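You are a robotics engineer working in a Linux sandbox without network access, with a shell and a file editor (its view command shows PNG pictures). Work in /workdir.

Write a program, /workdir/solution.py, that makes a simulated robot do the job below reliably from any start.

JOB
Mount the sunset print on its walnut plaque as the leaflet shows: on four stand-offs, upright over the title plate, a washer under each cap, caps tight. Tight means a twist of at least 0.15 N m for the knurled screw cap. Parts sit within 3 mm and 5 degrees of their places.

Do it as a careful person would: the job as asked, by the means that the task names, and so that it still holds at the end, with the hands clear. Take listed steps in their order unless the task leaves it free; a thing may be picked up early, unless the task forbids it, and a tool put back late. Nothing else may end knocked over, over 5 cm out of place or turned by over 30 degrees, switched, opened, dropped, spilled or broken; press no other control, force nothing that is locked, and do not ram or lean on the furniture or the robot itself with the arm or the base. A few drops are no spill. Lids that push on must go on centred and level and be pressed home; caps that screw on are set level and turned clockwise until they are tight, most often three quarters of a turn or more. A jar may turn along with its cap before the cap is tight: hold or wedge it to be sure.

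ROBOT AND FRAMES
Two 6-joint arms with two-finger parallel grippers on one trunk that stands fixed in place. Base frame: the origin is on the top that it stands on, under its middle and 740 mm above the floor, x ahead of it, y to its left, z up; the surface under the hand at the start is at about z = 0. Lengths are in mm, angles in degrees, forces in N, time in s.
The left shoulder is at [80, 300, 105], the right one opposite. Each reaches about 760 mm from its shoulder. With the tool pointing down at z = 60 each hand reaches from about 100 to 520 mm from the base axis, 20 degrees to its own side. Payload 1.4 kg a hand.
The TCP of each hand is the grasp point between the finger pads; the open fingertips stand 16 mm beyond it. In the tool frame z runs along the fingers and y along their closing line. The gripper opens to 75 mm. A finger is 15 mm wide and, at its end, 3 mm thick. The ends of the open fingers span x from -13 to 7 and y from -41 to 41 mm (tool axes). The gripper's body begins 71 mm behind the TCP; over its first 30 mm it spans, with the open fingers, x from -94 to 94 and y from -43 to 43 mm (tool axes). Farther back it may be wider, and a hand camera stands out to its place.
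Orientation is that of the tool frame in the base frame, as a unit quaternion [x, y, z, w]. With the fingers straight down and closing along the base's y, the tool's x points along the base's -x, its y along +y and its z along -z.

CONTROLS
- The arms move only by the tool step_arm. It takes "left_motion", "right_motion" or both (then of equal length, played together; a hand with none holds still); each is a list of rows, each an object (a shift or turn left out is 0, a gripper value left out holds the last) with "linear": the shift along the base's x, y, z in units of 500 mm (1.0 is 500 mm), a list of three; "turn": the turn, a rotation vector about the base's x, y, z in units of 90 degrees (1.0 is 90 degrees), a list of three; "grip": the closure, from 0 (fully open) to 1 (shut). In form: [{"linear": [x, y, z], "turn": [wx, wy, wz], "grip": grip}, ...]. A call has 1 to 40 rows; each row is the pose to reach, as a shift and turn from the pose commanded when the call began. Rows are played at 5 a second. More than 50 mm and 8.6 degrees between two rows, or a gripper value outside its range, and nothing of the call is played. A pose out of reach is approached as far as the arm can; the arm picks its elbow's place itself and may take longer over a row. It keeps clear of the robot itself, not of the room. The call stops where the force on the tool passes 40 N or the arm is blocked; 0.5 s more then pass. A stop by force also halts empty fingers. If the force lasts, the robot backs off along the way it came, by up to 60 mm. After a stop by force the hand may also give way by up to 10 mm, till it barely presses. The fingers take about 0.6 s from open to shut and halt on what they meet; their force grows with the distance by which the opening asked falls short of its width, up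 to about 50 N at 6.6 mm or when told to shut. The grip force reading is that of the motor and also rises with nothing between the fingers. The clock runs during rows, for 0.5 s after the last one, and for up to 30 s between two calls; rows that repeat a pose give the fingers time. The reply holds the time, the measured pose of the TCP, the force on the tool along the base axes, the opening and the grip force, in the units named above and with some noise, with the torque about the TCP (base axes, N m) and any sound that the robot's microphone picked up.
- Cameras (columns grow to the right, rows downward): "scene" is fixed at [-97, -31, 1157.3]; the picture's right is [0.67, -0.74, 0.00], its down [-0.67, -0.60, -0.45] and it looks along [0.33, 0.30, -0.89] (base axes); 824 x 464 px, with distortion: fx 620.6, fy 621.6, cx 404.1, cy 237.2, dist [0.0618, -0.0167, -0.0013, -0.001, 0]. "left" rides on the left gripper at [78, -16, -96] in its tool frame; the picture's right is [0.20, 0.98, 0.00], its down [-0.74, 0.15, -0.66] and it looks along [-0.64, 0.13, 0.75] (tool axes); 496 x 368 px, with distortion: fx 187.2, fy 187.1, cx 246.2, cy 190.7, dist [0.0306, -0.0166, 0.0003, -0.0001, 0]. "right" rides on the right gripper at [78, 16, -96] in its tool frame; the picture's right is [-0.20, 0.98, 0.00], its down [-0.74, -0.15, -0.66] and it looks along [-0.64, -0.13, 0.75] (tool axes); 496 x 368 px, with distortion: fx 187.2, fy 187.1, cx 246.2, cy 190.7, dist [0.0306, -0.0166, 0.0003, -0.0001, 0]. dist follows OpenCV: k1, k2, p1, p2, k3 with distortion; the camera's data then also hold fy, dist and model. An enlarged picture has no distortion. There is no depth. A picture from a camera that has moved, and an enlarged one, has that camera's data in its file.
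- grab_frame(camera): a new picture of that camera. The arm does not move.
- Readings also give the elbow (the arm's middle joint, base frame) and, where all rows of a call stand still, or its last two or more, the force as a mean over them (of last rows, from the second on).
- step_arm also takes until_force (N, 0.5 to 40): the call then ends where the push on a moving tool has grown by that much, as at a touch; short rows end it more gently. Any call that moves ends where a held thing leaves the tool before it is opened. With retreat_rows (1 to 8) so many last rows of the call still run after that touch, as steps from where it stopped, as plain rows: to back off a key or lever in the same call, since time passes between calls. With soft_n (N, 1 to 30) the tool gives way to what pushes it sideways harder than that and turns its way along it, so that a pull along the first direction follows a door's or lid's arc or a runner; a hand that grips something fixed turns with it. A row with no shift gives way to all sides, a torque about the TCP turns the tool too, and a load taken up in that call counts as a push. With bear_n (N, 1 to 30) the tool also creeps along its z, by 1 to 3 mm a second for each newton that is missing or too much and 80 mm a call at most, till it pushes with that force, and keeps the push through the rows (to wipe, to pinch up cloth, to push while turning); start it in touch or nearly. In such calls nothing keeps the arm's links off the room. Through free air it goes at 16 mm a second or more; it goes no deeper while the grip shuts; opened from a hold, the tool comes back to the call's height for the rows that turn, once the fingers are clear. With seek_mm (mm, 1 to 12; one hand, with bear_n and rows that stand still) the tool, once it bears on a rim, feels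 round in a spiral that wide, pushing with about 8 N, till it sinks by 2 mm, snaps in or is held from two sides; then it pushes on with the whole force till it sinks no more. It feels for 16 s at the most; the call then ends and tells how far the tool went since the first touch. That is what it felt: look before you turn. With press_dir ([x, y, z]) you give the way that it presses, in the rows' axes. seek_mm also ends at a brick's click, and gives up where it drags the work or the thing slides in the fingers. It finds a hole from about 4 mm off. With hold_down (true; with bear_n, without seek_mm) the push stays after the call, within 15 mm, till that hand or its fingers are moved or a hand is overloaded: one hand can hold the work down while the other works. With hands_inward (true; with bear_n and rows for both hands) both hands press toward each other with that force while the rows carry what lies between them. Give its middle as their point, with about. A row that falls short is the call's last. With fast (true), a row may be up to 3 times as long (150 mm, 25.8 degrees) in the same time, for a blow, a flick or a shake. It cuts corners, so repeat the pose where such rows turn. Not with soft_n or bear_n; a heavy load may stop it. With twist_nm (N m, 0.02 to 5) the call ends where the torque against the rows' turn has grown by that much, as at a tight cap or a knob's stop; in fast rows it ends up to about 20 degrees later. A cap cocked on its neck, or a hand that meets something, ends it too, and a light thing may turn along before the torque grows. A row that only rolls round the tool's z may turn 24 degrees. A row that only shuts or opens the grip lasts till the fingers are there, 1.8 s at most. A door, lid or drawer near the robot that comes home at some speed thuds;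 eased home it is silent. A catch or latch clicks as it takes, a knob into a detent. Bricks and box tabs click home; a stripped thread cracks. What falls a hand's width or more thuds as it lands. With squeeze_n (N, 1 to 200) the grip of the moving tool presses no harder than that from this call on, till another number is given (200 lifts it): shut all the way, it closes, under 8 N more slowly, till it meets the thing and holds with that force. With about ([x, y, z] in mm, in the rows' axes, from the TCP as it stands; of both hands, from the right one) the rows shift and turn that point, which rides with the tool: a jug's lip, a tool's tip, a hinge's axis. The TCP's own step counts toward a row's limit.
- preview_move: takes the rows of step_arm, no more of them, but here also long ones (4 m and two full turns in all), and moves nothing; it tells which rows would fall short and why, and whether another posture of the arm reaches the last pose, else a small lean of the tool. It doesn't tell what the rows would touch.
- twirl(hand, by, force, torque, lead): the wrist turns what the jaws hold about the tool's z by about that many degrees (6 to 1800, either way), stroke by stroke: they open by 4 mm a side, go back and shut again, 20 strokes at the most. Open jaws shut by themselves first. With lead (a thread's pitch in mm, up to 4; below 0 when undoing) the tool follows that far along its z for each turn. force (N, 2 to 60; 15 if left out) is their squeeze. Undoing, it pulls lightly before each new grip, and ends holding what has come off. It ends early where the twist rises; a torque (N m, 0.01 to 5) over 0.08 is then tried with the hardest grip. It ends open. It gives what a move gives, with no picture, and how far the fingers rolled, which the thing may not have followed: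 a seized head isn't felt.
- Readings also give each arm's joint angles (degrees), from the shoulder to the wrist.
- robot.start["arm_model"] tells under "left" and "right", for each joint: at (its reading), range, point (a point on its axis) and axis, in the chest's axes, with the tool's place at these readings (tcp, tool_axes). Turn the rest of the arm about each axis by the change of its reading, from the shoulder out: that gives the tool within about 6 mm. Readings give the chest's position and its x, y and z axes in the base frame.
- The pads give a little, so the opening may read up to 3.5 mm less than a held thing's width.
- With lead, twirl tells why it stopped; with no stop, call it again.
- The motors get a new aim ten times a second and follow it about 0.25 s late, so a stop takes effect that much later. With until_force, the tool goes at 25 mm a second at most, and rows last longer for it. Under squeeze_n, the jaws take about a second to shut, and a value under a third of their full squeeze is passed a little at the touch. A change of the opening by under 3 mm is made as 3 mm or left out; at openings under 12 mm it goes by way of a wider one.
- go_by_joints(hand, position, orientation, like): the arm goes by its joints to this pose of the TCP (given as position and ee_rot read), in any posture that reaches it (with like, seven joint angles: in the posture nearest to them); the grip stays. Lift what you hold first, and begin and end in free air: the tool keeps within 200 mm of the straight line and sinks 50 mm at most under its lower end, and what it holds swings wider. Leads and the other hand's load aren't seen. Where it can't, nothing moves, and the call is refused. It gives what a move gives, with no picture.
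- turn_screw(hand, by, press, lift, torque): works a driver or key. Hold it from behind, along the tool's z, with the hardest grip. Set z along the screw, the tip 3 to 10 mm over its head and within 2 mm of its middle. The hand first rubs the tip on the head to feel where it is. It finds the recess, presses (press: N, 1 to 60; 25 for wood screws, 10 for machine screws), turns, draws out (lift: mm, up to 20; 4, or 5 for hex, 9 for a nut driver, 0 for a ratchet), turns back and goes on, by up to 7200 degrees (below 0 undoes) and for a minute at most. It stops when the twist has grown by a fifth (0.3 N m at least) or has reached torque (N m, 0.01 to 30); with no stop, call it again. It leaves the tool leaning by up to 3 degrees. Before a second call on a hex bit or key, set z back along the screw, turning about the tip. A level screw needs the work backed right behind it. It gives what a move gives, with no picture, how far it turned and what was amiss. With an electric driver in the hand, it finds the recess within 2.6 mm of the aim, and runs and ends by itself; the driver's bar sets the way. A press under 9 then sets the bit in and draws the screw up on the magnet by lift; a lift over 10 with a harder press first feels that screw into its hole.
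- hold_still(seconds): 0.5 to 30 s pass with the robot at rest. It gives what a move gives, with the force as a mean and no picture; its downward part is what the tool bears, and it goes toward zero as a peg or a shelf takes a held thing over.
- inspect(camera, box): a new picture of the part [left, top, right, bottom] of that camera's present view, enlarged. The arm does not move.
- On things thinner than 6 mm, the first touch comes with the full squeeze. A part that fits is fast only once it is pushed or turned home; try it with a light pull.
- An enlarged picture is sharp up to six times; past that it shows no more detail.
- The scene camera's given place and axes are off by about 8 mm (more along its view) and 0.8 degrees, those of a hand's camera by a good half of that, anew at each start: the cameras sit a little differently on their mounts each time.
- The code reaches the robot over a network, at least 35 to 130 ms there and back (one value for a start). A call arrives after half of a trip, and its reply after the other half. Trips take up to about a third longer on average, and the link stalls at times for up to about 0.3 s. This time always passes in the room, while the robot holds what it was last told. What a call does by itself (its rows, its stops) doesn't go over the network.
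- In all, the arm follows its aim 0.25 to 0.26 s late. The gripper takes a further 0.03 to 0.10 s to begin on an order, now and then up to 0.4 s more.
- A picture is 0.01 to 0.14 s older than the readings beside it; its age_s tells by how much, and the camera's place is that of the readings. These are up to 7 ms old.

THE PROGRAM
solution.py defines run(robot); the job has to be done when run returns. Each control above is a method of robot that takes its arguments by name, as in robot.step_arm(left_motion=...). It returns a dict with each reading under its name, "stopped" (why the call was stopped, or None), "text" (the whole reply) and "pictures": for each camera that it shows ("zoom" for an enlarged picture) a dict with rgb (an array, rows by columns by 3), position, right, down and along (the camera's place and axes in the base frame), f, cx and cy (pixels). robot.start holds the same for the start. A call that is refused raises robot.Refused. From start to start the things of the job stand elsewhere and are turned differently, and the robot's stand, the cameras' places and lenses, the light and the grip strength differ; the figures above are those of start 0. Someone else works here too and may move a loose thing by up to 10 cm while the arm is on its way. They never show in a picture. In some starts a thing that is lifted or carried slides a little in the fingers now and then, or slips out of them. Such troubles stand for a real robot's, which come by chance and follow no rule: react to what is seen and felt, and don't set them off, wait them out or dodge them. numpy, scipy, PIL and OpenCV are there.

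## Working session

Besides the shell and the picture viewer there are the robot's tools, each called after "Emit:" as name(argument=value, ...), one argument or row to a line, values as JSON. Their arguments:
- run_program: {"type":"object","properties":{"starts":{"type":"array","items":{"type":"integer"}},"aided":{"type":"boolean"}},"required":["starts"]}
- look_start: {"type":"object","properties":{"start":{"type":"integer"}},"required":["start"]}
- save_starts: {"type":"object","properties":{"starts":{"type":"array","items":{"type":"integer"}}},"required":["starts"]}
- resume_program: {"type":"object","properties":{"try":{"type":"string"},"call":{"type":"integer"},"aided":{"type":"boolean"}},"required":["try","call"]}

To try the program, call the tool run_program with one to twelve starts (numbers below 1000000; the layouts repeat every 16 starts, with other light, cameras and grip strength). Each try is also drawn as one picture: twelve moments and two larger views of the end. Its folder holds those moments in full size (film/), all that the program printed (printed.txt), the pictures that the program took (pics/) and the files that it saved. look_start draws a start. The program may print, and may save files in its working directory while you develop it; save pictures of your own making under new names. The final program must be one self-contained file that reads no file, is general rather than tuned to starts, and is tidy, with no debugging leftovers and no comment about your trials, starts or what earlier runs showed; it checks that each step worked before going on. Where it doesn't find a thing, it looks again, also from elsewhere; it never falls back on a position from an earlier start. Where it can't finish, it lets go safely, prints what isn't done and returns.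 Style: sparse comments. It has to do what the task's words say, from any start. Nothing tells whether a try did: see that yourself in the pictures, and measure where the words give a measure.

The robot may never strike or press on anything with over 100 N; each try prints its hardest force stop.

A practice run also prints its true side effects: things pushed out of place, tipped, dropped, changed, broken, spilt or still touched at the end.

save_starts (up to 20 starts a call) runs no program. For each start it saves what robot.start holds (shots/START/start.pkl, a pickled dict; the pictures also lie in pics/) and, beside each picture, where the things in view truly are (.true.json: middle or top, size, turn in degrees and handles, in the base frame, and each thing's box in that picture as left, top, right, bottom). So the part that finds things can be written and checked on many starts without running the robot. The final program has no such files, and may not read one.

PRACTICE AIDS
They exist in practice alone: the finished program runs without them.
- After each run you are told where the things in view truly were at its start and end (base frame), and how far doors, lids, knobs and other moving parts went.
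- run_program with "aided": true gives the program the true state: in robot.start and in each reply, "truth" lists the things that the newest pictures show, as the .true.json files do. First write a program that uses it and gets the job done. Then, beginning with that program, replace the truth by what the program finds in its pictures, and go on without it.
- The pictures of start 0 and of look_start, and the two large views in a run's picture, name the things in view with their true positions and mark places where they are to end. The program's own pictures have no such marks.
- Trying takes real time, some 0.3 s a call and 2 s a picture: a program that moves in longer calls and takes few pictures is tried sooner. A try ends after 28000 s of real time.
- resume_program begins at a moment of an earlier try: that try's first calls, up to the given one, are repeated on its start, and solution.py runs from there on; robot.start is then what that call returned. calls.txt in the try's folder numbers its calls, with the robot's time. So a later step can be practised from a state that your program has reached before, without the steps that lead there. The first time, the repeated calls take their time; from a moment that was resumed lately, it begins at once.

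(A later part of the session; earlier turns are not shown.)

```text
  found print 0.00 0 [ 88. 176.  41.] [0. 0. 1.]
SETBACK the print is not to be seen ['step', 'find']
search 3
  found print 0.03 3 [ 58.92 300.72  17.95] [ 0.22 -0.2   0.95]
SETBACK the print is not to be seen ['step', 'find']
search 4
  found anew 8.0 [-18.96  11.31   0.     0.     0.     8.37]
  ~ 242 heard: thud, thud
  found print 0.00 0 [  8. 528.  41.] [0. 0. 1.]
SETBACK the print is not to be seen ['step', 'find']
search 5
  found print 0.00 0 [ 96. 184.  41.] [0. 0. 1.]
SETBACK the print is not to be seen ['step', 'find']
search 6
  found print 0.08 4 [ 63.96 302.57  33.05] [0.27 0.15 0.95]
SETBACK the print is not to be seen ['step', 'find']
search 7
  found print 0.00 0 [ 16. 536.  41.] [0. 0. 1.]
SETBACK the print is not to be seen ['step', 'find']
search 8
  found print 0.01 1 [105.19 190.13  13.9 ] [0.23 0.22 0.95]
SETBACK the print is not to be seen ['step', 'find']
search 9
  found print 0.01 1 [ 71.67 276.87  15.54] [0.26 0.16 0.95]
SETBACK the print is not to be seen ['step', 'find']
search 10
  found print 0.00 0 [ 16. 536.  41.] [0. 0. 1.]
SETBACK the print is not to be seen ['step', 'find']
search 11
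  found print 0.05 4 [119.59 197.27  13.82] [0.2  0.22 0.96]
SETBACK the print is not to be seen ['step', 'find']
Not done: the print, the washers, the caps (the print is not to be seen).

start 6: the program ran to its end; ended at 693 s after 377 calls; force stops 0; side effects: so plaque on the floor; so barrel0 on the floor; so barrel1 on the floor; so barrel2 on the floor; so barrel3 on the floor; so print is still touched; picture: runs/022_start6/film.png
truly, at the start (base frame, mm): walnut plaque middle [312.0, 536.0, 25.0], turned -106.0 degrees; sunset metal print middle [325.0, 828.0, 41.0], turned -48.0 degrees; nylon washer middle [215.0, 338.0, 19.0], turned -180.0 degrees; stand-off barrel middle [399.0, 116.0, 10.0], turned -66.0 degrees; nylon washer middle [215.0, 286.0, 19.0], turned -180.0 degrees; stand-off barrel middle [261.0, 355.0, 18.0], turned -119.0 degrees; nylon washer middle [215.0, 234.0, 19.0], turned -180.0 degrees; stand-off barrel middle [319.0, 265.0, 18.0], turned -156.0 degrees; nylon washer middle [215.0, 182.0, 19.0], turned -180.0 degrees; knurled screw cap middle [144.0, 316.0, 6.0], turned -111.0 degrees; knurled screw cap middle [270.0, 125.0, 6.0], turned -154.0 degrees; knurled screw cap middle [467.0, 218.0, 6.0], turned 7.0 degrees; knurled screw cap middle [323.0, 327.0, 14.0], turned 36.0 degrees; hardware board middle [273.0, 260.0, 10.0], turned -90.0 degrees; leaflet middle [587.0, -330.0, 133.0], turned -90.0 degrees; register board middle [248.0, -330.0, 15.0], turned -90.0 degrees
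truly, at the end (base frame, mm): walnut plaque middle [-263.0, 513.0, -715.0], turned 127.0 degrees; sunset metal print middle [96.0, 574.0, 131.0], turned -177.0 degrees; stand-off barrel middle [-334.0, 596.0, -730.0], turned -24.0 degrees; nylon washer middle [-133.0, 666.0, 19.0], turned -122.0 degrees; stand-off barrel middle [-346.0, 559.0, -730.0], turned -171.0 degrees; nylon washer middle [-88.0, 637.0, 19.0], turned -124.0 degrees; stand-off barrel middle [-210.0, 428.0, -730.0], turned 50.0 degrees; nylon washer middle [-44.0, 611.0, 19.0], turned -126.0 degrees; stand-off barrel middle [-431.0, 403.0, -730.0], turned 123.0 degrees; nylon washer middle [-1.0, 583.0, 19.0], turned -123.0 degrees; knurled screw cap middle [144.0, 316.0, 6.0], turned -111.0 degrees; knurled screw cap middle [479.0, 192.0, 6.0], turned 79.0 degrees; knurled screw cap middle [-84.0, 768.0, 14.0], turned 150.0 degrees; small photo panel middle [233.0, -522.0, 18.0], turned -88.0 degrees; small photo panel middle [233.0, -610.0, 18.0], turned -93.0 degrees; panel rest middle [233.0, -610.0, 9.0], turned -90.0 degrees
4.45 -11.05  -5.15 -19.56   2.92]
      sheet -15.0 0.10 20 [  9.6   -1.36 -11.93   4.45  -2.52  -1.08]
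      sheet 0.0 0.47 44 [-1.29  2.45 -1.45  1.45  0.85  0.51]
      sheet 7.0 0.47 43 [-1.04  2.03 -1.59  1.07  0.67  0.44]
      sheet -7.0 0.48 44 [-0.84  1.71 -1.68  0.93  0.6   0.4 ]
      sheet 15.0 0.47 44 [-1.27  2.47 -1.52  1.42  0.82  0.5 ]
      sheet -15.0 0.47 44 [-1.32  2.51 -1.43  1.4   0.82  0.5 ]
    sheet [ 0.77 37.04  2.58 -3.75  1.09  2.38]
SETBACK the print is not in the fingers ['recover', 'measure']
search 2
  found print 0.26 24 [  81.26 -211.28   17.75] [-0.08 -0.49  0.87]
SETBACK the print is not to be seen ['step', 'find']
search 3
  found print 0.10 7 [102.18 319.63  32.39] [-0.07  0.05  1.  ]
SETBACK the print is not to be seen ['step', 'find']
search 4
  found anew 8.0 [-6.39 -8.66  0.    0.    0.   -3.83]
  found anew 8.0 [15.86 11.3   0.    0.    0.    6.87]
  found anew 8.0 [-15.97 -11.11   0.     0.     0.    -6.94]
  found print 0.00 0 [136. 960.  41.] [0. 0. 1.]
SETBACK the print is not to be seen ['step', 'find']
search 5
  found anew 8.0 [12.51 10.23  0.    0.    0.    6.96]
  found anew 20.0 [-81.7   31.66   0.     0.     0.    42.  ]
  found print 0.10 17 [108.68 164.78 -19.3 ] [ 0.14 -0.55  0.82]
SETBACK the print is not to be seen ['step', 'find']
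search 6
  found print 0.04 2 [ 82.76 345.    19.48] [ 0.03 -0.28  0.96]
SETBACK the print is not to be seen ['step', 'find']
search 7
  found anew 8.0 [ -5.69 -27.24   0.     0.     0.    -7.11]
  found anew 8.0 [  2.96 -28.99   0.     0.     0.    -6.84]
  found anew 8.0 [ 2.21 57.75  0.    0.    0.   13.93]
  found print 0.00 0 [ 112. 1024.   41.] [0. 0. 1.]
SETBACK the print is not to be seen ['step', 'find']
search 8
  found anew 8.0 [-35.2  202.31   0.     0.     0.    16.36]
  found print 0.00 0 [ 88. 192.  41.] [0. 0. 1.]
SETBACK the print is not to be seen ['step', 'find']
search 9
  found anew 8.0 [ 38.12 -76.99   0.     0.     0.    -9.01]
  found anew 8.0 [ 44.95 -36.8    0.     0.     0.   -24.86]
  found anew 8.0 [-45.14  32.8    0.     0.     0.    24.9 ]
  found print 0.17 2 [ 49.05 306.41  39.81] [0.02 0.   1.  ]
SETBACK the print is not to be seen ['step', 'find']
search 10
  ~ 364 heard: thud, thud, thud, thud
  found anew 8.0 [-317.85  285.49    0.      0.      0.     48.19]
  found print 0.00 0 [ 128. 1000.   41.] [0. 0. 1.]
SETBACK the print is not to be seen ['step', 'find']
Not done: the print, the washers, the caps (the print is not to be seen).

start 7: the program ran to its end; ended at 1693 s after 897 calls; force stops 0; side effects: so print is still touched; picture: runs/022_start7/film.png
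truly, at the start (base frame, mm): walnut plaque middle [288.0, 215.0, 25.0], turned -170.0 degrees; sunset metal print middle [309.0, 486.0, 41.0], turned -58.0 degrees; stand-off barrel middle [314.0, -146.0, 18.0], turned 0.0 degrees; nylon washer middle [166.0, -50.0, 19.0], turned -155.0 degrees; stand-off barrel middle [463.0, 17.0, 10.0], turned 77.0 degrees; nylon washer middle [188.0, -97.0, 19.0], turned -155.0 degrees; stand-off barrel middle [107.0, 154.0, 10.0], turned 12.0 degrees; nylon washer middle [210.0, -144.0, 19.0], turned -155.0 degrees; stand-off barrel middle [358.0, -264.0, 10.0], turned 136.0 degrees; nylon washer middle [231.0, -192.0, 19.0], turned -155.0 degrees; knurled screw cap middle [412.0, -5.0, 6.0], turned -74.0 degrees; knurled screw cap middle [357.0, -176.0, 10.0], turned 136.0 degrees; knurled screw cap middle [213.0, -261.0, 6.0], turned 32.0 degrees; knurled screw cap middle [508.0, -99.0, 6.0], turned 92.0 degrees; window frame middle [463.0, -410.0, 14.0], turned -92.0 degrees; transfer card middle [291.0, -405.0, 14.0], turned -87.0 degrees
truly, at the end (base frame, mm): walnut plaque middle [288.0, 215.0, 25.0], turned -170.0 degrees; sunset metal print middle [330.0, 188.0, 75.0], turned -170.0 degrees; stand-off barrel middle [367.0, 269.0, 30.0], turned 91.0 degrees; nylon washer middle [166.0, -50.0, 19.0], turned -155.0 degrees; stand-off barrel middle [214.0, 145.0, 30.0], turned -103.0 degrees; nylon washer middle [188.0, -97.0, 19.0], turned -155.0 degrees; stand-off barrel middle [197.0, 240.0, 30.0], turned 42.0 degrees; nylon washer middle [210.0, -144.0, 19.0], turned -155.0 degrees; stand-off barrel middle [383.0, 174.0, 30.0], turned -143.0 degrees; nylon washer middle [231.0, -192.0, 19.0], turned -155.0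 degrees; knurled screw cap middle [412.0, -5.0, 6.0], turned -74.0 degrees; knurled screw cap middle [357.0, -176.0, 10.0], turned 136.0 degrees; knurled screw cap middle [213.0, -261.0, 6.0], turned 32.0 degrees; knurled screw cap middle [508.0, -99.0, 6.0], turned 92.0 degrees; print rest middle [311.0, 484.0, 20.0], turned -62.0 degrees; transfer card middle [291.0, -405.0, 14.0], turned -87.0 degrees
(np.float64(0.61), 117)]
      sheet 0.0 0.00 0 [0. 0. 0. 0. 0. 0.]
      sheet 0.0 0.90 75 [-0.02  0.09  0.89 -0.45 -0.    0.07]
    sheet [-1.61 12.67  2.38 -1.41  0.63  0.49]
    off [[-1.4, -0.9, 2.5], [0.5, -0.9, 10.7]] [ 31.58  11.51 124.8   83.29 -59.12  46.3 ]
    line_up gave up [[-1.84 -1.38  2.22]
 [-0.21  0.12 10.16]]
    plaque [None, (np.float64(0.63), 124)]
      sheet 0.0 0.00 0 [0. 0. 0. 0. 0. 0.]
      sheet 0.0 0.94 79 [ 0.03  0.24  0.85 -0.32 -0.03  0.11]
    sheet [-1.61 12.17  2.57 -1.13  0.56  0.6 ]
    off [[-4.4, -2.2, 2.0], [-2.3, -1.4, 9.1]] [ 32.28  12.79 125.8   83.62 -59.42  48.69]
    line_up gave up [[-1.02 -2.38  2.59]
 [ 0.82 -0.66 12.07]]
    plaque [None, (np.float64(0.66), 109)]
      sheet 0.0 0.00 0 [0. 0. 0. 0. 0. 0.]
      sheet 0.0 0.99 83 [ 0.01  0.    0.03  0.14 -0.01 -0.01]
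    sheet [-1.63 12.19  2.64 -1.25  0.6   0.58]
    off [[0.4, -1.5, 2.7], [1.8, 0.1, 14.4]] [ 32.71  13.7  125.51  83.7  -60.59  50.2 ]
    line_up gave up [[ 0.43 -2.57  2.33]
 [ 1.42 -1.76 13.89]]
    plaque [None, (np.float64(0.64), 112)]
      sheet 0.0 0.00 0 [0. 0. 0. 0. 0. 0.]
      sheet 0.0 1.00 83 [ 0.3   0.32  0.17  0.05 -0.13  0.31]
    sheet [-1.66 12.06  2.68 -1.3   0.61  0.91]
    off [[0.9, -2.2, 2.1], [1.7, 0.5, 11.9]] [ 32.62  14.09 125.67  83.61 -60.5   49.9 ]
    plaque [None, (np.float64(0.57), 107)]
      sheet 0.0 0.00 0 [0. 0. 0. 0. 0. 0.]
      sheet 0.0 0.90 81 [-0.07  0.09  1.53 -0.64 -0.27 -0.28]
    sheet [-1.77 11.36  2.98 -0.67  0.84  0.69]
  dip [[1.4, -3.1, 0.8], [1.1, -2.1, -1.5]] [-0.76  2.16 -0.87 -0.86  1.82 -1.09] [-1.2 -0.6  3. ]
    plaque [None, (np.float64(0.88), 126)]
      sheet 0.0 0.00 0 [0. 0. 0. 0. 0. 0.]
      sheet 0.0 0.94 73 [-0.61  3.2  -0.29  1.16  0.14  0.05]
    sheet [-1.68  8.49  2.88 -1.79  0.93  0.73]
    off [[-0.8, 4.1, 3.4], [-0.5, 4.0, 9.3]] [ 24.47  14.99 120.33  75.63 -63.8   34.6 ]
    plaque [None, (np.float64(0.87), 124)]
      sheet 0.0 0.00 0 [0. 0. 0. 0. 0. 0.]
      sheet 0.0 0.94 73 [-0.19  0.86 -0.08  0.15  0.01 -0.01]
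    sheet [-1.65  7.71  2.77 -1.92  0.97  0.72]
    off [[-0.2, 1.3, 3.5], [0.3, 0.9, 8.8]] [ 23.91  15.72 120.63  75.09 -64.77  34.71]
    plaque [None, (np.float64(0.86), 125)]
      sheet 0.0 0.00 0 [0. 0. 0. 0. 0. 0.]
      sheet 0.0 0.92 73 [-0.48  0.46  0.    0.01  0.19 -0.39]
    sheet [-1.69  7.    2.72 -1.95  0.96  0.29]
    off [[-1.5, 0.0, 5.2], [-0.4, -0.0, 10.8]] [ 23.77  14.51 121.34  74.11 -64.99  33.5 ]
ENOUGH real time is up 897 42 min

start 8: the program ran to its end; ended at 447 s after 223 calls; force stops 0; side effects: none; picture: runs/022_start8/film.png
truly, at the start (base frame, mm): walnut plaque middle [282.0, 424.0, 25.0], turned -93.0 degrees; sunset metal print middle [286.0, 710.0, 41.0], turned -102.0 degrees; stand-off barrel middle [495.0, 168.0, 10.0], turned -119.0 degrees; nylon washer middle [265.0, 188.0, 19.0], turned -180.0 degrees; stand-off barrel middle [448.0, 316.0, 10.0], turned -61.0 degrees; nylon washer middle [265.0, 136.0, 19.0], turned -180.0 degrees; stand-off barrel middle [263.0, 265.0, 10.0], turned -138.0 degrees; nylon washer middle [265.0, 84.0, 19.0], turned -180.0 degrees; stand-off barrel middle [440.0, 29.0, 10.0], turned 76.0 degrees; nylon washer middle [265.0, 32.0, 19.0], turned -180.0 degrees; knurled screw cap middle [426.0, -41.0, 6.0], turned 144.0 degrees; knurled screw cap middle [453.0, 465.0, 6.0], turned -9.0 degrees; knurled screw cap middle [513.0, 104.0, 6.0], turned -41.0 degrees; knurled screw cap middle [121.0, 26.0, 6.0], turned -57.0 degrees; window frame middle [463.0, -210.0, 14.0], turned -92.0 degrees; transfer card middle [291.0, -205.0, 14.0], turned -87.0 degrees
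truly, at the end (base frame, mm): walnut plaque middle [311.0, 395.0, 25.0], turned -113.0 degrees; sunset metal print middle [193.0, 330.0, 30.0], turned 120.0 degrees; stand-off barrel middle [396.0, 451.0, 30.0], turned -108.0 degrees; nylon washer middle [265.0, 188.0, 19.0], turned -180.0 degrees; nylon washer middle [265.0, 136.0, 19.0], turned -180.0 degrees; stand-off barrel middle [330.0, 293.0, 30.0], turned -137.0 degrees; nylon washer middle [265.0, 84.0, 19.0], turned -180.0 degrees; stand-off barrel middle [308.0, 489.0, 30.0], turned -32.0 degrees; nylon washer middle [265.0, 32.0, 19.0], turned -180.0 degrees; knurled screw cap middle [426.0, -41.0, 6.0], turned 144.0 degrees; knurled screw cap middle [453.0, 465.0, 6.0], turned -9.0 degrees; knurled screw cap middle [513.0, 104.0, 6.0], turned -41.0 degrees; knurled screw cap middle [121.0, 26.0, 6.0], turned -57.0 degrees; register board middle [298.0, -480.0, 15.0], turned -90.0 degrees; small photo panel middle [283.0, -672.0, 18.0], turned -88.0 degrees; print rest middle [286.0, 710.0, 20.0], turned -105.0 degrees
27 -0.19  5.65]
    sheet [ 8.36 45.14  1.48 -2.82  1.1   8.89]
    line_up gave up [[-0.38  2.99  2.88]
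 [ 0.25 -3.43  7.13]]
    plaque [None, None]
search 2
SETBACK the plaque is not where it was ['step', 'hang', 'measure', 'views']
      sheet 0.0 0.00 0 [0. 0. 0. 0. 0. 0.]
      sheet 0.0 0.63 52 [ 4.05 -3.28 -0.95  0.19  0.01  1.54]
      sheet 0.0 0.00 0 [0. 0. 0. 0. 0. 0.]
      sheet 7.0 0.00 0 [ 0.  0.  0.  0.  0. -0.]
      sheet -7.0 0.00 0 [ 0.  0.  0.  0. -0. -0.]
      sheet 15.0 0.00 0 [0. 0. 0. 0. 0. 0.]
      sheet -15.0 0.00 0 [ 0.  0.  0. -0. -0.  0.]
      sheet 0.0 0.47 29 [  3.12 -45.59   4.42   3.26  -7.53   6.38]
      sheet 7.0 0.49 35 [  1.85 -26.85   5.48  -0.24  -6.52  -2.91]
      sheet -7.0 0.20 14 [  4.87 -31.9    4.6    2.91  -6.31   0.23]
      sheet 15.0 0.40 31 [ 15.75 -17.83   2.59   4.77  -7.86  10.85]
      sheet -15.0 0.35 28 [ 5.35 -4.91  5.73  1.28 -6.71  1.29]
    sheet [12.25 48.63  1.27 -2.87  0.97 10.27]
SETBACK the print is not in the fingers ['recover', 'measure']
search 3
  ! 201 step_arm stopped in row 27 (left hand): the held thing left the tool; the commanded pose is now the measured one []
SETBACK stopped in row 27 (left hand): the held thing left the tool; the commanded pose is now the measured one ['step', 'find', 'search', 'survey', 'travel', 'follow', 'play']
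search 4
  found anew 20.0 [ 28.57 -30.46   0.     0.     0.   -20.49]
  found print 0.85 365 [190.41 331.65  30.56] [-0.39 -0.22  0.9 ]
print plan ('l', 0, -20, -60, -1.0) 180.0 3.0 inf inf 18.7
SETBACK the print cannot be grasped where it lies ['step', 'take', 'plan']
print plan ('l', 0, -20, -60, -1.0) 180.0 3.0 inf inf 30.8
SETBACK the print cannot be grasped where it lies ['step', 'take', 'plan']
print plan ('l', 0, -20, -60, -1.0) 180.0 3.0 inf inf 30.8
SETBACK the print cannot be grasped where it lies ['step', 'take', 'plan']
print plan ('l', 0, -20, -60, -1.0) 180.0 3.0 inf inf 30.8
SETBACK the print cannot be grasped where it lies ['step', 'take', 'plan']
print plan ('l', 0, -20, -60, -1.0) 180.0 3.0 inf inf 30.8
SETBACK the print cannot be grasped where it lies ['step', 'take', 'plan']
print plan ('l', 0, -20, -60, -1.0) 180.0 3.0 inf inf 30.8
SETBACK the print cannot be grasped where it lies ['step', 'take', 'plan']
print plan ('l', 0, -20, -60, -1.0) 180.0 3.0 inf inf 30.8
SETBACK the print cannot be grasped where it lies ['step', 'take', 'plan']
Not done: the print, the washers, the caps (the print cannot be grasped where it lies).

start 9: the program ran to its end; ended at 720 s after 383 calls; force stops 0; side effects: so print is still touched; picture: runs/022_start9/film.png
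truly, at the start (base frame, mm): walnut plaque middle [271.0, 398.0, 25.0], turned 110.0 degrees; sunset metal print middle [281.0, 694.0, 41.0], turned -81.0 degrees; stand-off barrel middle [516.0, 125.0, 10.0], turned -94.0 degrees; nylon washer middle [265.0, 188.0, 19.0], turned 180.0 degrees; stand-off barrel middle [132.0, 94.0, 10.0], turned 178.0 degrees; nylon washer middle [265.0, 136.0, 19.0], turned 180.0 degrees; stand-off barrel middle [459.0, 312.0, 10.0], turned -41.0 degrees; nylon washer middle [265.0, 84.0, 19.0], turned 180.0 degrees; stand-off barrel middle [202.0, 209.0, 10.0], turned -14.0 degrees; nylon washer middle [265.0, 32.0, 19.0], turned 180.0 degrees; knurled screw cap middle [469.0, 219.0, 6.0], turned 57.0 degrees; knurled screw cap middle [460.0, 102.0, 6.0], turned -69.0 degrees; knurled screw cap middle [160.0, -16.0, 6.0], turned -146.0 degrees; knurled screw cap middle [317.0, -2.0, 11.0], turned 95.0 degrees; window frame middle [463.0, -210.0, 14.0], turned -92.0 degrees; transfer card middle [291.0, -205.0, 14.0], turned -87.0 degrees
truly, at the end (base frame, mm): walnut plaque middle [289.0, 383.0, 25.0], turned 108.0 degrees; sunset metal print middle [13.0, 539.0, 123.0], turned 5.0 degrees; stand-off barrel middle [352.0, 313.0, 30.0], turned -154.0 degrees; nylon washer middle [269.0, 184.0, 19.0], turned 178.0 degrees; stand-off barrel middle [299.0, 476.0, 30.0], turned 162.0 degrees; nylon washer middle [267.0, 132.0, 19.0], turned 178.0 degrees; stand-off barrel middle [262.0, 284.0, 30.0], turned 26.0 degrees; nylon washer middle [266.0, 80.0, 19.0], turned 178.0 degrees; stand-off barrel middle [208.0, 446.0, 30.0], turned -106.0 degrees; nylon washer middle [264.0, 28.0, 19.0], turned 178.0 degrees; knurled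 screw cap middle [469.0, 219.0, 6.0], turned 57.0 degrees; knurled screw cap middle [460.0, 102.0, 6.0], turned -69.0 degrees; knurled screw cap middle [160.0, -16.0, 6.0], turned -146.0 degrees; knurled screw cap middle [315.0, -6.0, 12.0], turned 107.0 degrees; print rest middle [-46.0, 559.0, 20.0], turned -70.0 degrees; register board middle [298.0, -480.0, 15.0], turned -90.0 degrees
.46 -0.67] 0.4
    miss [-0.35  0.01  5.41]
  dip 7.5 [ 0.24  0.94  0.07  0.12 -0.74  0.79] [-0.8 -0.6  1.4]
  check 0.82 90 z 29.8 [-0.67 -1.14  0.28 -0.22  0.03 -0.01]
== Mounting call 134 cpu 14 real 4.6
print plan ('l', 1, -28, 45, 1.0) 225.0 1.0 2.7 inf 21.3
  print seen [None, None] [0. 0. 0. 0. 0. 0.]
SETBACK the print is not where it was ['step', 'take', 'confirm']
search 1
  found print 0.96 231 [280.19 695.46  45.09] [ 0.03 -0.    1.  ]
print plan ('l', 2, 0, 15, -1.0) 195.0 1.6 2.9 inf 14.2
  shut 0.3 tilt 18.0 [ 0.39 -2.13 -2.57 -0.71 -0.06 -0.27] [0.6 0.2 0.2]
      sheet 0.0 0.00 0 [0. 0. 0. 0. 0. 0.]
      sheet 0.0 0.00 0 [0. 0. 0. 0. 0. 0.]
      sheet 0.0 0.00 0 [0. 0. 0. 0. 0. 0.]
      sheet 7.0 0.00 0 [0. 0. 0. 0. 0. 0.]
      sheet -7.0 0.00 0 [0. 0. 0. 0. 0. 0.]
      sheet 15.0 0.00 0 [0. 0. 0. 0. 0. 0.]
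      sheet -15.0 0.00 0 [0. 0. 0. 0. 0. 0.]
      sheet 0.0 0.00 0 [0. 0. 0. 0. 0. 0.]
      sheet 7.0 0.00 0 [0. 0. 0. 0. 0. 0.]
      sheet -7.0 0.00 0 [ 0.  0.  0. -0. -0.  0.]
      sheet 15.0 0.00 0 [ 0.  0.  0. -0. -0. -0.]
      sheet -15.0 0.00 0 [ 0.  0.  0. -0.  0.  0.]
    sheet [0. 0. 0. 0. 0. 0.]
SETBACK the print is not in the fingers ['step', 'take', 'measure']
search 2
  found print 0.00 0 [ 96. 176.  41.] [0. 0. 1.]
SETBACK the print is not to be seen ['step', 'find']
search 3
  found anew 8.0 [ 0.9  -5.07  0.    0.    0.   -2.14]
  found print 0.00 0 [ 32. 288.  41.] [0. 0. 1.]
SETBACK the print is not to be seen ['step', 'find']
search 4
  found print 0.00 0 [112. 952.  41.] [0. 0. 1.]
SETBACK the print is not to be seen ['step', 'find']
search 5
  found print 0.45 111 [ 182.21 -208.51    7.29] [0.12 0.   0.99]
SETBACK the print is not to be seen ['step', 'find']
search 6
  found print 0.00 0 [ 40. 280.  41.] [0. 0. 1.]
SETBACK the print is not to be seen ['step', 'find']
search 7
  found anew 20.0 [ 18.31 -13.57   0.     0.     0.    -2.93]
  found print 0.00 0 [120. 944.  41.] [0. 0. 1.]
SETBACK the print is not to be seen ['step', 'find']
search 8
  found print 0.41 94 [ 187.21 -229.49   16.96] [0.19 0.03 0.98]
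SETBACK the print is not to be seen ['step', 'find']
search 9
  found print 0.00 0 [ 40. 272.  41.] [0. 0. 1.]
SETBACK the print is not to be seen ['step', 'find']
search 10
  found anew 20.0 [-7.78 -5.39  0.    0.    0.    0.67]
  found print 0.00 0 [104. 952.  41.] [0. 0. 1.]
SETBACK the print is not to be seen ['step', 'find']
Not done: the print, the washers, the caps (the print is not to be seen).

start 10: the program ran to its end; ended at 628 s after 327 calls; force stops 0; side effects: none; picture: runs/022_start10/film.png
truly, at the start (base frame, mm): walnut plaque middle [316.0, 379.0, 25.0], turned -89.0 degrees; sunset metal print middle [418.0, 680.0, 41.0], turned -68.0 degrees; stand-off barrel middle [136.0, 249.0, 10.0], turned -135.0 degrees; nylon washer middle [328.0, 185.0, 19.0], turned 163.0 degrees; nylon washer middle [313.0, 135.0, 19.0], turned 163.0 degrees; stand-off barrel middle [396.0, 156.0, 18.0], turned 47.0 degrees; nylon washer middle [298.0, 86.0, 19.0], turned 163.0 degrees; stand-off barrel middle [450.0, 20.0, 10.0], turned -114.0 degrees; nylon washer middle [283.0, 36.0, 19.0], turned 163.0 degrees; knurled screw cap middle [496.0, 321.0, 6.0], turned -138.0 degrees; knurled screw cap middle [120.0, 111.0, 6.0], turned 72.0 degrees; knurled screw cap middle [208.0, 93.0, 6.0], turned -108.0 degrees; knurled screw cap middle [459.0, 256.0, 6.0], turned 59.0 degrees; window frame middle [463.0, -210.0, 14.0], turned -92.0 degrees; transfer card middle [291.0, -205.0, 14.0], turned -87.0 degrees; hardware board middle [361.0, 94.0, 10.0], turned -107.0 degrees
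truly, at the end (base frame, mm): walnut plaque middle [316.0, 379.0, 25.0], turned -89.0 degrees; sunset metal print middle [418.0, 680.0, 41.0], turned -68.0 degrees; stand-off barrel middle [375.0, 293.0, 30.0], turned -61.0 degrees; nylon washer middle [328.0, 185.0, 19.0], turned 163.0 degrees; stand-off barrel middle [278.0, 293.0, 30.0], turned -150.0 degrees; nylon washer middle [313.0, 135.0, 19.0], turned 163.0 degrees; stand-off barrel middle [276.0, 464.0, 30.0], turned -54.0 degrees; nylon washer middle [298.0, 86.0, 19.0], turned 163.0 degrees; stand-off barrel middle [450.0, 20.0, 10.0], turned -114.0 degrees; nylon washer middle [283.0, 36.0, 19.0], turned 163.0 degrees; knurled screw cap middle [496.0, 321.0, 6.0], turned -138.0 degrees; knurled screw cap middle [120.0, 111.0, 6.0], turned 72.0 degrees; knurled screw cap middle [208.0, 93.0, 6.0], turned -108.0 degrees; knurled screw cap middle [459.0, 256.0, 6.0], turned 59.0 degrees; register board middle [298.0, -480.0, 15.0], turned -90.0 degrees; small photo panel middle [283.0, -672.0, 18.0], turned -88.0 degrees
.11  0.  ] [-0.    0.01  0.09  0.03  0.09 -0.01]
    held 0.96 [-1.97  0.65 13.56] [-1.1   0.65  0.98] -0.3
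    miss [ 0.06 -0.38  4.81]
  dip 5.7 [-0.1   0.85  0.56 -0.37  0.44 -0.81] [-0.2  0.7  1.8]
  check 0.83 91 z 29.4 [ 0.33 -0.39 -0.12  0.    0.09  0.06]
pick barrel left [395.32 156.8   17.5 ] 0.4 of 2
  seen barrel 0.97 [ 0.1  -0.04  0.97] [0. 0. 1.]
  shut 19.2 [-0.7   0.34 -0.53  0.07  0.25  0.08] [-0.3  0.5  2.4]
seat 0 330 0.2
    plaque (np.float64(0.84), 269) [ 0.28 -0.03  0.  ] [-0.75  0.2  -1.23 -0.45 -0.16  0.06]
    held 0.93 [-0.22  0.64 11.31] [ 0.63  0.64 -0.16] -0.0
    miss [-3.87  0.44 15.95]
    plaque (np.float64(0.92), 243) [ 0.24 -0.01  0.  ] [-0.92  0.36 -1.24 -0.45 -0.14  0.13]
    held 0.88 [-0.17  0.62 11.29] [ 0.68  0.62 -0.18] -0.0
    miss [-0.51 -0.09  4.72]
  dip 7.7 [-0.2   0.73  0.3  -0.02 -0.53  0.71] [-0.6  0.2  0.6]
  check 0.81 89 z 29.3 [-0.23 -0.18 -0.18 -0.35 -0.08 -0.12]
pick barrel left [134.38 246.28   9.5 ] 1.2 of 1
  seen barrel 0.96 [0.04 4.01 1.55] [-0.  0.  1.]
  seen barrel 0.86 [ 0.29  0.22 -0.31] [-0. -0.  1.]
  shut 19.2 [ 0.09  0.44 -0.3   0.2  -0.04  0.16] [1.9 1.6 3.3]
seat 2 90 -22.1
    plaque (np.float64(0.78), 153) [-0.12 -0.29  0.  ] [ 0.52  0.68  0.76  0.16 -0.13 -0.14]
    held 0.92 [ 0.24  0.29 11.31] [ 1.3   0.29 -0.41] -22.1
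    miss [-1.18  0.57 20.19]
    plaque (np.float64(0.82), 147) [-0.    0.09  0.  ] [ 0.58  0.61  0.52  0.1  -0.15 -0.16]
    held 0.95 [ 0.41  0.25 11.08] [ 1.47  0.25 -0.65] -22.2
    miss [ 0.1  -0.14  3.31]
  dip 6.6 [ 0.24  0.96  0.53 -0.37 -1.02 -0.54] [-0.3  0.2  2.3]
  check 0.79 62 z 30.3 [ 0.47 -0.8   0.78  0.43  0.17 -0.01]
search 1
SETBACK no barrel can be seen and reached ['step', 'pick']
search 2
SETBACK no barrel can be seen and reached ['step', 'pick']
search 3
SETBACK no barrel can be seen and reached ['step', 'pick']
search 4
SETBACK no barrel can be seen and reached ['step', 'pick']
search 5
SETBACK no barrel can be seen and reached ['step', 'pick']
search 6
SETBACK no barrel can be seen and reached ['step', 'pick']
search 7
SETBACK no barrel can be seen and reached ['step', 'pick']
search 8
SETBACK no barrel can be seen and reached ['step', 'pick']
search 9
SETBACK no barrel can be seen and reached ['step', 'pick']
search 10
SETBACK no barrel can be seen and reached ['step', 'pick']
search 11
SETBACK no barrel can be seen and reached ['step', 'pick']
Not done: the stand-offs, the print, the washers, the caps (no barrel can be seen and reached).

start 13: the program ran to its end; ended at 668 s after 380 calls; force stops 0; side effects: none; picture: runs/022_start13/film.png
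truly, at the start (base frame, mm): walnut plaque middle [319.0, 104.0, 25.0], turned -87.0 degrees; sunset metal print middle [340.0, 356.0, 41.0], turned -97.0 degrees; stand-off barrel middle [493.0, 18.0, 10.0], turned -90.0 degrees; nylon washer middle [265.0, -112.0, 19.0], turned -180.0 degrees; stand-off barrel middle [452.0, 90.0, 10.0], turned -118.0 degrees; nylon washer middle [265.0, -164.0, 19.0], turned -180.0 degrees; stand-off barrel middle [455.0, -68.0, 10.0], turned 161.0 degrees; nylon washer middle [265.0, -216.0, 19.0], turned -180.0 degrees; stand-off barrel middle [80.0, -120.0, 10.0], turned -173.0 degrees; nylon washer middle [265.0, -268.0, 19.0], turned -180.0 degrees; knurled screw cap middle [366.0, -203.0, 14.0], turned 12.0 degrees; knurled screw cap middle [156.0, 130.0, 6.0], turned 43.0 degrees; knurled screw cap middle [460.0, -135.0, 6.0], turned -139.0 degrees; knurled screw cap middle [323.0, -326.0, 6.0], turned 83.0 degrees; hardware board middle [323.0, -190.0, 10.0], turned -90.0 degrees; window frame middle [463.0, -510.0, 14.0], turned -92.0 degrees
truly, at the end (base frame, mm): walnut plaque middle [319.0, 104.0, 25.0], turned -87.0 degrees; sunset metal print middle [340.0, 356.0, 41.0], turned -97.0 degrees; stand-off barrel middle [276.0, 189.0, 30.0], turned 170.0 degrees; nylon washer middle [265.0, -112.0, 19.0], turned -180.0 degrees; stand-off barrel middle [371.0, 192.0, 30.0], turned -67.0 degrees; nylon washer middle [265.0, -164.0, 19.0], turned -180.0 degrees; stand-off barrel middle [485.0, -78.0, 10.0], turned 46.0 degrees; nylon washer middle [265.0, -216.0, 19.0], turned -180.0 degrees; stand-off barrel middle [285.0, 16.0, 30.0], turned -68.0 degrees; nylon washer middle [265.0, -268.0, 19.0], turned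 -180.0 degrees; knurled screw cap middle [366.0, -203.0, 14.0], turned 12.0 degrees; knurled screw cap middle [156.0, 130.0, 6.0], turned 43.0 degrees; knurled screw cap middle [460.0, -135.0, 6.0], turned -139.0 degrees; knurled screw cap middle [323.0, -326.0, 6.0], turned 83.0 degrees; transfer card middle [291.0, -505.0, 14.0], turned -87.0 degrees; register board middle [298.0, -780.0, 15.0], turned -90.0 degrees
ed in row 5 (right hand): the held thing left the tool; the commanded pose is now the measured one ['step', 'pick', 'follow', 'play']
search 1
pick barrel right [  76.28 -119.94    9.5 ] 1.0 of 2
  seen barrel 0.81 [ 5.12  0.63 -0.36] [-0.    0.01  1.  ]
  shut 19.9 [-0.21  0.18  0.24  0.    0.1  -0.09] [1.9 0.2 4.7]
seat 1 120 -0.1
    plaque (np.float64(0.9), 307) [-0.03 -0.03  0.  ] [-0.42  0.15 -0.77 -0.3  -0.53  0.19]
    held 0.96 [-0.98 -0.18 12.49] [ 0.21 -0.18  0.26] -0.6
    miss [-1.08 -0.95 18.65]
    plaque (np.float64(0.9), 266) [-0.05  0.02  0.  ] [-0.46  0.1  -0.99 -0.39 -0.51  0.21]
    held 0.97 [-1.14 -0.15 12.77] [ 0.04 -0.15  0.53] -0.5
    miss [-0.34 -0.14  2.7 ]
  dip 5.6 [-0.2   1.24  0.28 -0.55  0.54 -0.71] [-1.  -0.5  0.6]
  check 0.86 95 z 29.9 [ 0.49 -0.72  0.37  0.37  0.03 -0.09]
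pick barrel left [493.29  18.47   9.5 ] 2.5 of 1
  seen barrel 0.89 [ 1.06 -1.3  -0.11] [ 0. -0.  1.]
  seen barrel 0.86 [-1.84  0.85 -0.37] [0. 0. 1.]
  shut 20.3 [ 0.94  2.31  0.26 -0.08  0.03  0.24] [ 4.8 -3.4  0.3]
seat 0 270 22.1
    plaque (np.float64(0.89), 410) [ 0.47 -0.12  0.  ] [-0.97 -0.26  0.48  0.11 -0.63 -0.37]
    held 1.00 [-0.81  0.52 12.21] [-1.16  0.52  0.4 ] 21.9
    miss [-0.03  7.03 20.5 ]
    plaque (np.float64(0.84), 348) [-0.2  -0.24  0.  ] [-0.11  0.43  0.53  0.1  -0.74 -0.17]
    held 1.00 [-0.95  0.51 12.34] [-1.29  0.51  0.53] 22.1
    miss [1.68 0.9  4.67]
    plaque (np.float64(0.87), 364) [-0.06 -0.02  0.  ] [-0.06  0.41  0.57  0.1  -0.77 -0.17]
    held 1.00 [-0.98  0.5  12.36] [-1.33  0.5   0.54] 22.0
    miss [ 0.41 -0.07  4.35]
  dip 6.0 [-1.15  0.93 -0.93 -0.54 -1.22 -1.65] [-1.5  0.9 -0.5]
  check 0.85 83 z 29.6 [ 0.85  0.91  0.09 -0.34 -0.61  0.08]
search 2
SETBACK no barrel can be seen and reached ['step', 'pick']
search 3
SETBACK no barrel can be seen and reached ['step', 'pick']
search 4
SETBACK no barrel can be seen and reached ['step', 'pick']
search 5
SETBACK no barrel can be seen and reached ['step', 'pick']
search 6
SETBACK no barrel can be seen and reached ['step', 'pick']
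search 7
SETBACK no barrel can be seen and reached ['step', 'pick']
search 8
SETBACK no barrel can be seen and reached ['step', 'pick']
search 9
SETBACK no barrel can be seen and reached ['step', 'pick']
search 10
SETBACK no barrel can be seen and reached ['step', 'pick']
search 11
SETBACK no barrel can be seen and reached ['step', 'pick']
Not done: the stand-offs, the print, the washers, the caps (no barrel can be seen and reached).

start 14: the program ran to its end; ended at 772 s after 416 calls; force stops 0; side effects: jig transfer was pushed out of place; jig frame was pushed out of place; so print is still touched; picture: runs/022_start14/film.png
truly, at the start (base frame, mm): walnut plaque middle [303.0, 537.0, 25.0], turned -172.0 degrees; sunset metal print middle [280.0, 812.0, 41.0], turned -73.0 degrees; stand-off barrel middle [410.0, 381.0, 10.0], turned 150.0 degrees; nylon washer middle [206.0, 336.0, 19.0], turned 179.0 degrees; stand-off barrel middle [248.0, 233.0, 18.0], turned 158.0 degrees; nylon washer middle [205.0, 284.0, 19.0], turned 179.0 degrees; stand-off barrel middle [413.0, 251.0, 10.0], turned 117.0 degrees; nylon washer middle [204.0, 232.0, 19.0], turned 179.0 degrees; stand-off barrel middle [72.0, 103.0, 10.0], turned -164.0 degrees; nylon washer middle [203.0, 180.0, 19.0], turned 179.0 degrees; knurled screw cap middle [413.0, 169.0, 6.0], turned -74.0 degrees; knurled screw cap middle [305.0, 93.0, 6.0], turned 105.0 degrees; knurled screw cap middle [343.0, 387.0, 6.0], turned 87.0 degrees; knurled screw cap middle [136.0, 253.0, 6.0], turned -92.0 degrees; hardware board middle [262.0, 257.0, 10.0], turned -91.0 degrees; leaflet middle [587.0, -330.0, 133.0], turned -90.0 degrees
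truly, at the end (base frame, mm): walnut plaque middle [305.0, 518.0, 25.0], turned 180.0 degrees; sunset metal print middle [199.0, 560.0, 202.0], turned -166.0 degrees; stand-off barrel middle [220.0, 558.0, 30.0], turned 112.0 degrees; nylon washer middle [206.0, 336.0, 19.0], turned 179.0 degrees; stand-off barrel middle [219.0, 462.0, 30.0], turned 133.0 degrees; nylon washer middle [205.0, 284.0, 19.0], turned 179.0 degrees; stand-off barrel middle [391.0, 461.0, 30.0], turned -32.0 degrees; nylon washer middle [204.0, 232.0, 19.0], turned 179.0 degrees; stand-off barrel middle [391.0, 558.0, 30.0], turned -44.0 degrees; nylon washer middle [203.0, 180.0, 19.0], turned 179.0 degrees; knurled screw cap middle [437.0, 307.0, 6.0], turned -51.0 degrees; knurled screw cap middle [274.0, 72.0, 6.0], turned 120.0 degrees; knurled screw cap middle [343.0, 387.0, 6.0], turned 87.0 degrees; knurled screw cap middle [136.0, 253.0, 6.0], turned -92.0 degrees; small photo panel middle [233.0, -610.0, 18.0], turned -93.0 degrees; small photo panel middle [233.0, -522.0, 18.0], turned -88.0 degrees
]
      sheet 7.0 0.00 0 [ 0.  0.  0.  0. -0.  0.]
      sheet -7.0 0.01 1 [-8.57 -3.9   0.86 -0.18  0.85 -1.11]
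      sheet 15.0 0.00 0 [ 0.  0.  0. -0.  0. -0.]
      sheet -15.0 0.01 2 [  3.07 -15.93  -6.86  -0.88   2.42  -5.02]
      sheet 0.0 0.27 27 [-5.42  9.07  4.72 -2.52 -1.64  3.91]
      sheet 7.0 0.39 42 [ 5.78  1.47  1.71 -3.01 -2.9   1.43]
      sheet -7.0 0.31 32 [ 0.98  4.95  4.04 -3.97 -3.39  3.62]
      sheet 15.0 0.61 66 [-2.09 -5.19  5.04 -5.37 -2.93 -3.27]
    sheet [37.24 16.66  0.5  19.79  6.1  -4.  ]
    off [[5.2, -16.2, 15.8], [-1.1, -18.3, 24.1]] [ 87.06  -3.05 138.81  10.72 -67.83 -14.6 ]
    line_up gave up [[ 1.99 -1.53 11.3 ]
 [ 0.91 -2.68 13.62]]
    plaque [None, (np.float64(0.6), 148)]
      sheet 0.0 0.00 0 [0. 0. 0. 0. 0. 0.]
      sheet 0.0 0.36 30 [-15.25  -5.55   7.5   -0.12  -1.48  -0.4 ]
      sheet 0.0 0.00 0 [0. 0. 0. 0. 0. 0.]
      sheet 7.0 0.00 0 [ 0.  0.  0. -0.  0.  0.]
      sheet -7.0 0.01 1 [ -1.08 -16.23  -6.48  -1.03   2.56  -4.69]
      sheet 15.0 0.00 0 [0. 0. 0. 0. 0. 0.]
      sheet -15.0 0.00 0 [ 0.  0.  0. -0. -0.  0.]
      sheet 0.0 0.50 56 [ 1.09 -2.89  5.22 -4.02 -3.9  -0.37]
      sheet 7.0 0.52 58 [ 4.16 -2.01  3.98 -4.02 -4.36  1.91]
      sheet -7.0 0.34 39 [ 6.32 -0.29  1.48 -2.16 -2.91  0.55]
      sheet 15.0 0.05 3 [ -4.28 -11.01   1.88   3.02  -1.94  -0.33]
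      sheet -15.0 0.15 15 [ 0.09  7.7   2.62 -1.15 -2.23  6.04]
    sheet [37.24 16.65  0.49 19.8   6.1  -4.  ]
SETBACK the print is not in the fingers ['step', 'hang', 'measure']
search 1
  found anew 20.0 [  0.72 -20.6    0.     0.     0.    -8.35]
  found print 0.00 0 [  8. 200.  41.] [0. 0. 1.]
SETBACK the print is not to be seen ['step', 'find']
search 2
  found print 0.74 35 [197.55 799.51  21.48] [-0.11  0.22  0.97]
SETBACK the print is not to be seen ['step', 'find']
search 3
  found print 0.11 16 [ 114.27 -319.38   15.88] [0.09 0.09 0.99]
SETBACK the print is not to be seen ['step', 'find']
search 4
  found print 0.00 0 [   8. -280.   41.] [0. 0. 1.]
SETBACK the print is not to be seen ['step', 'find']
search 5
  found print 0.76 35 [197.35 799.42  21.38] [-0.11  0.21  0.97]
SETBACK the print is not to be seen ['step', 'find']
search 6
  found print 0.00 0 [  16. -616.   41.] [0. 0. 1.]
SETBACK the print is not to be seen ['step', 'find']
search 7
  found print 0.00 0 [   8. -280.   41.] [0. 0. 1.]
SETBACK the print is not to be seen ['step', 'find']
Not done: the print, the washers, the caps (the print is not to be seen).
```

```bash
cd /workdir && grep -n -A22 '== Mounting' runs/022_start0/printed.txt | cut -c1-160; grep -h 'overhead\|== Hardware\|== Mount' runs/022_start*/printed.txt | cut -c1-120; python3 show.py 022_start0 sheet 0:4 2
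```

```text
64:== Mounting call 122 cpu 15 real 4.2
65-print plan ('l', 1, 28, 0, 1.0) None 0.2 0.9 2.9 2.9
66-  print seen [None, (np.float64(0.91), 85)] [-0.48  0.46  0.    0.    0.    0.03]
67-  shut 0.6 tilt 14.0 [-1.41  0.57  1.88  0.14 -0.13  0.14] [-0.9 -0.4 -0.6]
68-      sheet 0.0 0.00 0 [0. 0. 0. 0. 0. 0.]
69-      sheet 0.0 0.84 81 [30.81  3.59 -6.88  0.41  2.91  1.59]
70-      sheet 0.0 0.00 0 [0. 0. 0. 0. 0. 0.]
71-      sheet 7.0 0.00 0 [ 0.  0.  0.  0. -0.  0.]
72-      sheet -7.0 0.00 0 [ 0.  0.  0.  0. -0.  0.]
73-      sheet 15.0 0.00 0 [ 0.  0.  0.  0. -0.  0.]
74-      sheet -15.0 0.00 0 [0. 0. 0. 0. 0. 0.]
75-      sheet 0.0 0.89 89 [37.75  1.81 -9.14  0.11  2.98 -0.07]
76-    sheet [ 2.73 38.44  2.35 -2.99  0.7   0.2 ]
77-SETBACK no clear path ['step', 'hang', 'carry', 'travel']
78-      sheet 0.0 0.00 0 [0. 0. 0. 0. 0. 0.]
79-      sheet 0.0 0.91 89 [ 0.23  0.59  0.05 -0.22  0.07 -0.81]
80-      sheet 0.0 0.00 0 [0. 0. 0. 0. 0. 0.]
81-      sheet 7.0 0.00 0 [ 0.  0.  0.  0. -0.  0.]
82-      sheet -7.0 0.00 0 [ 0.  0.  0.  0. -0. -0.]
83-      sheet 15.0 0.00 0 [ 0.  0.  0. -0.  0. -0.]
84-      sheet -15.0 0.00 0 [ 0.  0.  0. -0.  0. -0.]
85-      sheet 0.0 0.90 89 [ 0.39 -0.65 -0.02 -0.64  0.11 -2.31]
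86-    sheet [-0.18 40.65  2.55 -3.16  0.69 -3.04]
  overhead 20.0 [298.73 422.46 -90.76] (np.float64(0.99), 399)
  overhead 41.0 [377.38 709.23 -85.36] (np.float64(0.99), 153)
  overhead 8.0 [337.83 162.93 101.08] (np.float64(1.0), 120)
== Hardware call 23 cpu 8 real 0.9
== Mounting call 122 cpu 15 real 4.2
  overhead 20.0 [269.48 392.76 -66.8 ] (np.float64(0.67), 276)
  overhead 41.0 [ 385.46  697.75 -103.25] (np.float64(0.9), 146)
  overhead 8.0 [322.72 109.81  89.91] (np.float64(0.87), 40)
== Hardware call 25 cpu 8 real 1.0
  overhead 20.0 [315.07 381.17 -89.27] (np.float64(0.88), 362)
  overhead 8.0 [ 360.95   93.66 -106.88] (np.float64(1.0), 141)
  overhead 41.0 [418.95 683.32 -68.36] (np.float64(0.85), 82)
== Hardware call 23 cpu 8 real 1.0
  overhead 20.0 [320.78 106.35 -87.26] (np.float64(0.96), 424)
  overhead 41.0 [342.53 356.98 -97.2 ] (np.float64(0.99), 160)
  overhead 8.0 [ 323.46 -189.1   -90.16] (np.float64(1.0), 120)
== Hardware call 23 cpu 7 real 1.0
  overhead 20.0 [ 307.27  536.68 -171.93] (np.float64(0.7), 233)
  overhead 8.0 [265.86 255.05 -91.26] (np.float64(0.96), 87)
  overhead 41.0 [283.49 811.41 -73.27] (np.float64(0.94), 49)
== Hardware call 25 cpu 9 real 1.1
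== Mounting call 133 cpu 15 real 4.5
  overhead 20.0 [315.34  91.31 -90.07] (np.float64(1.0), 443)
  overhead 8.0 [ 323.4  -188.57   89.93] (np.float64(0.97), 116)
  overhead 41.0 [244.92 413.91 -51.14] (np.float64(0.98), 112)
== Hardware call 23 cpu 7 real 1.1
== Mounting call 225 cpu 21 real 8.3
  overhead 20.0 [189.52 571.02  -7.34] (np.float64(0.83), 134)
  overhead 8.0 [312.11 322.91 -89.58] (np.float64(0.9), 92)
  overhead 41.0 [214.41 795.83 -89.79] (np.float64(0.89), 118)
== Hardware call 23 cpu 9 real 1.1
== Mounting call 145 cpu 15 real 5.2
  overhead 20.0 [ 221.37   16.21 -100.18] (np.float64(0.73), 222)
  overhead 41.0 [251.79 294.1  -63.11] (np.float64(0.77), 124)
  overhead 8.0 [ 322.94 -288.81   90.1 ] (np.float64(0.99), 76)
== Hardware call 25 cpu 7 real 1.0
== Mounting call 174 cpu 17 real 6.0
  overhead 20.0 [ 310.08  537.43 -106.07] (np.float64(0.69), 269)
  overhead 8.0 [271.3  260.73  90.06] (np.float64(0.86), 83)
  overhead 41.0 [323.98 831.26 -47.28] (np.float64(0.94), 106)
== Hardware call 23 cpu 9 real 1.0
== Mounting call 140 cpu 15 real 4.9
  overhead 20.0 [ 287.94  215.74 -170.29] (np.float64(0.97), 360)
  overhead 8.0 [251.14 -98.23 -65.36] (np.float64(0.97), 162)
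  overhead 41.0 [309.39 486.55 -57.94] (np.float64(0.98), 159)
== Hardware call 23 cpu 7 real 1.0
== Mounting call 453 cpu 21 real 17.2
  overhead 20.0 [281.29 424.24 -92.86] (np.float64(0.86), 351)
  overhead 8.0 [320.67 107.54  89.7 ] (np.float64(1.0), 141)
  overhead 41.0 [ 286.49  711.   -102.39] (np.float64(0.99), 83)
== Hardware call 23 cpu 8 real 0.9
== Mounting call 116 cpu 14 real 4.0
  overhead 20.0 [270.15 398.61 109.62] (np.float64(0.99), 330)
  overhead 8.0 [321.61 108.09  89.79] (np.float64(0.94), 113)
  overhead 41.0 [281.85 694.81 -81.5 ] (np.float64(0.74), 82)
== Hardware call 25 cpu 9 real 1.1
== Mounting call 134 cpu 14 real 4.6
[(0, 132), (1, 132), (2, 134), (3, 134), (4, 136), (5, 136), (6, 138), (7, 138), (8, 160), (9, 160), (10, 178), (11, 178), (12, 181), (13, 181), (14, 211), (15, 211)]
```

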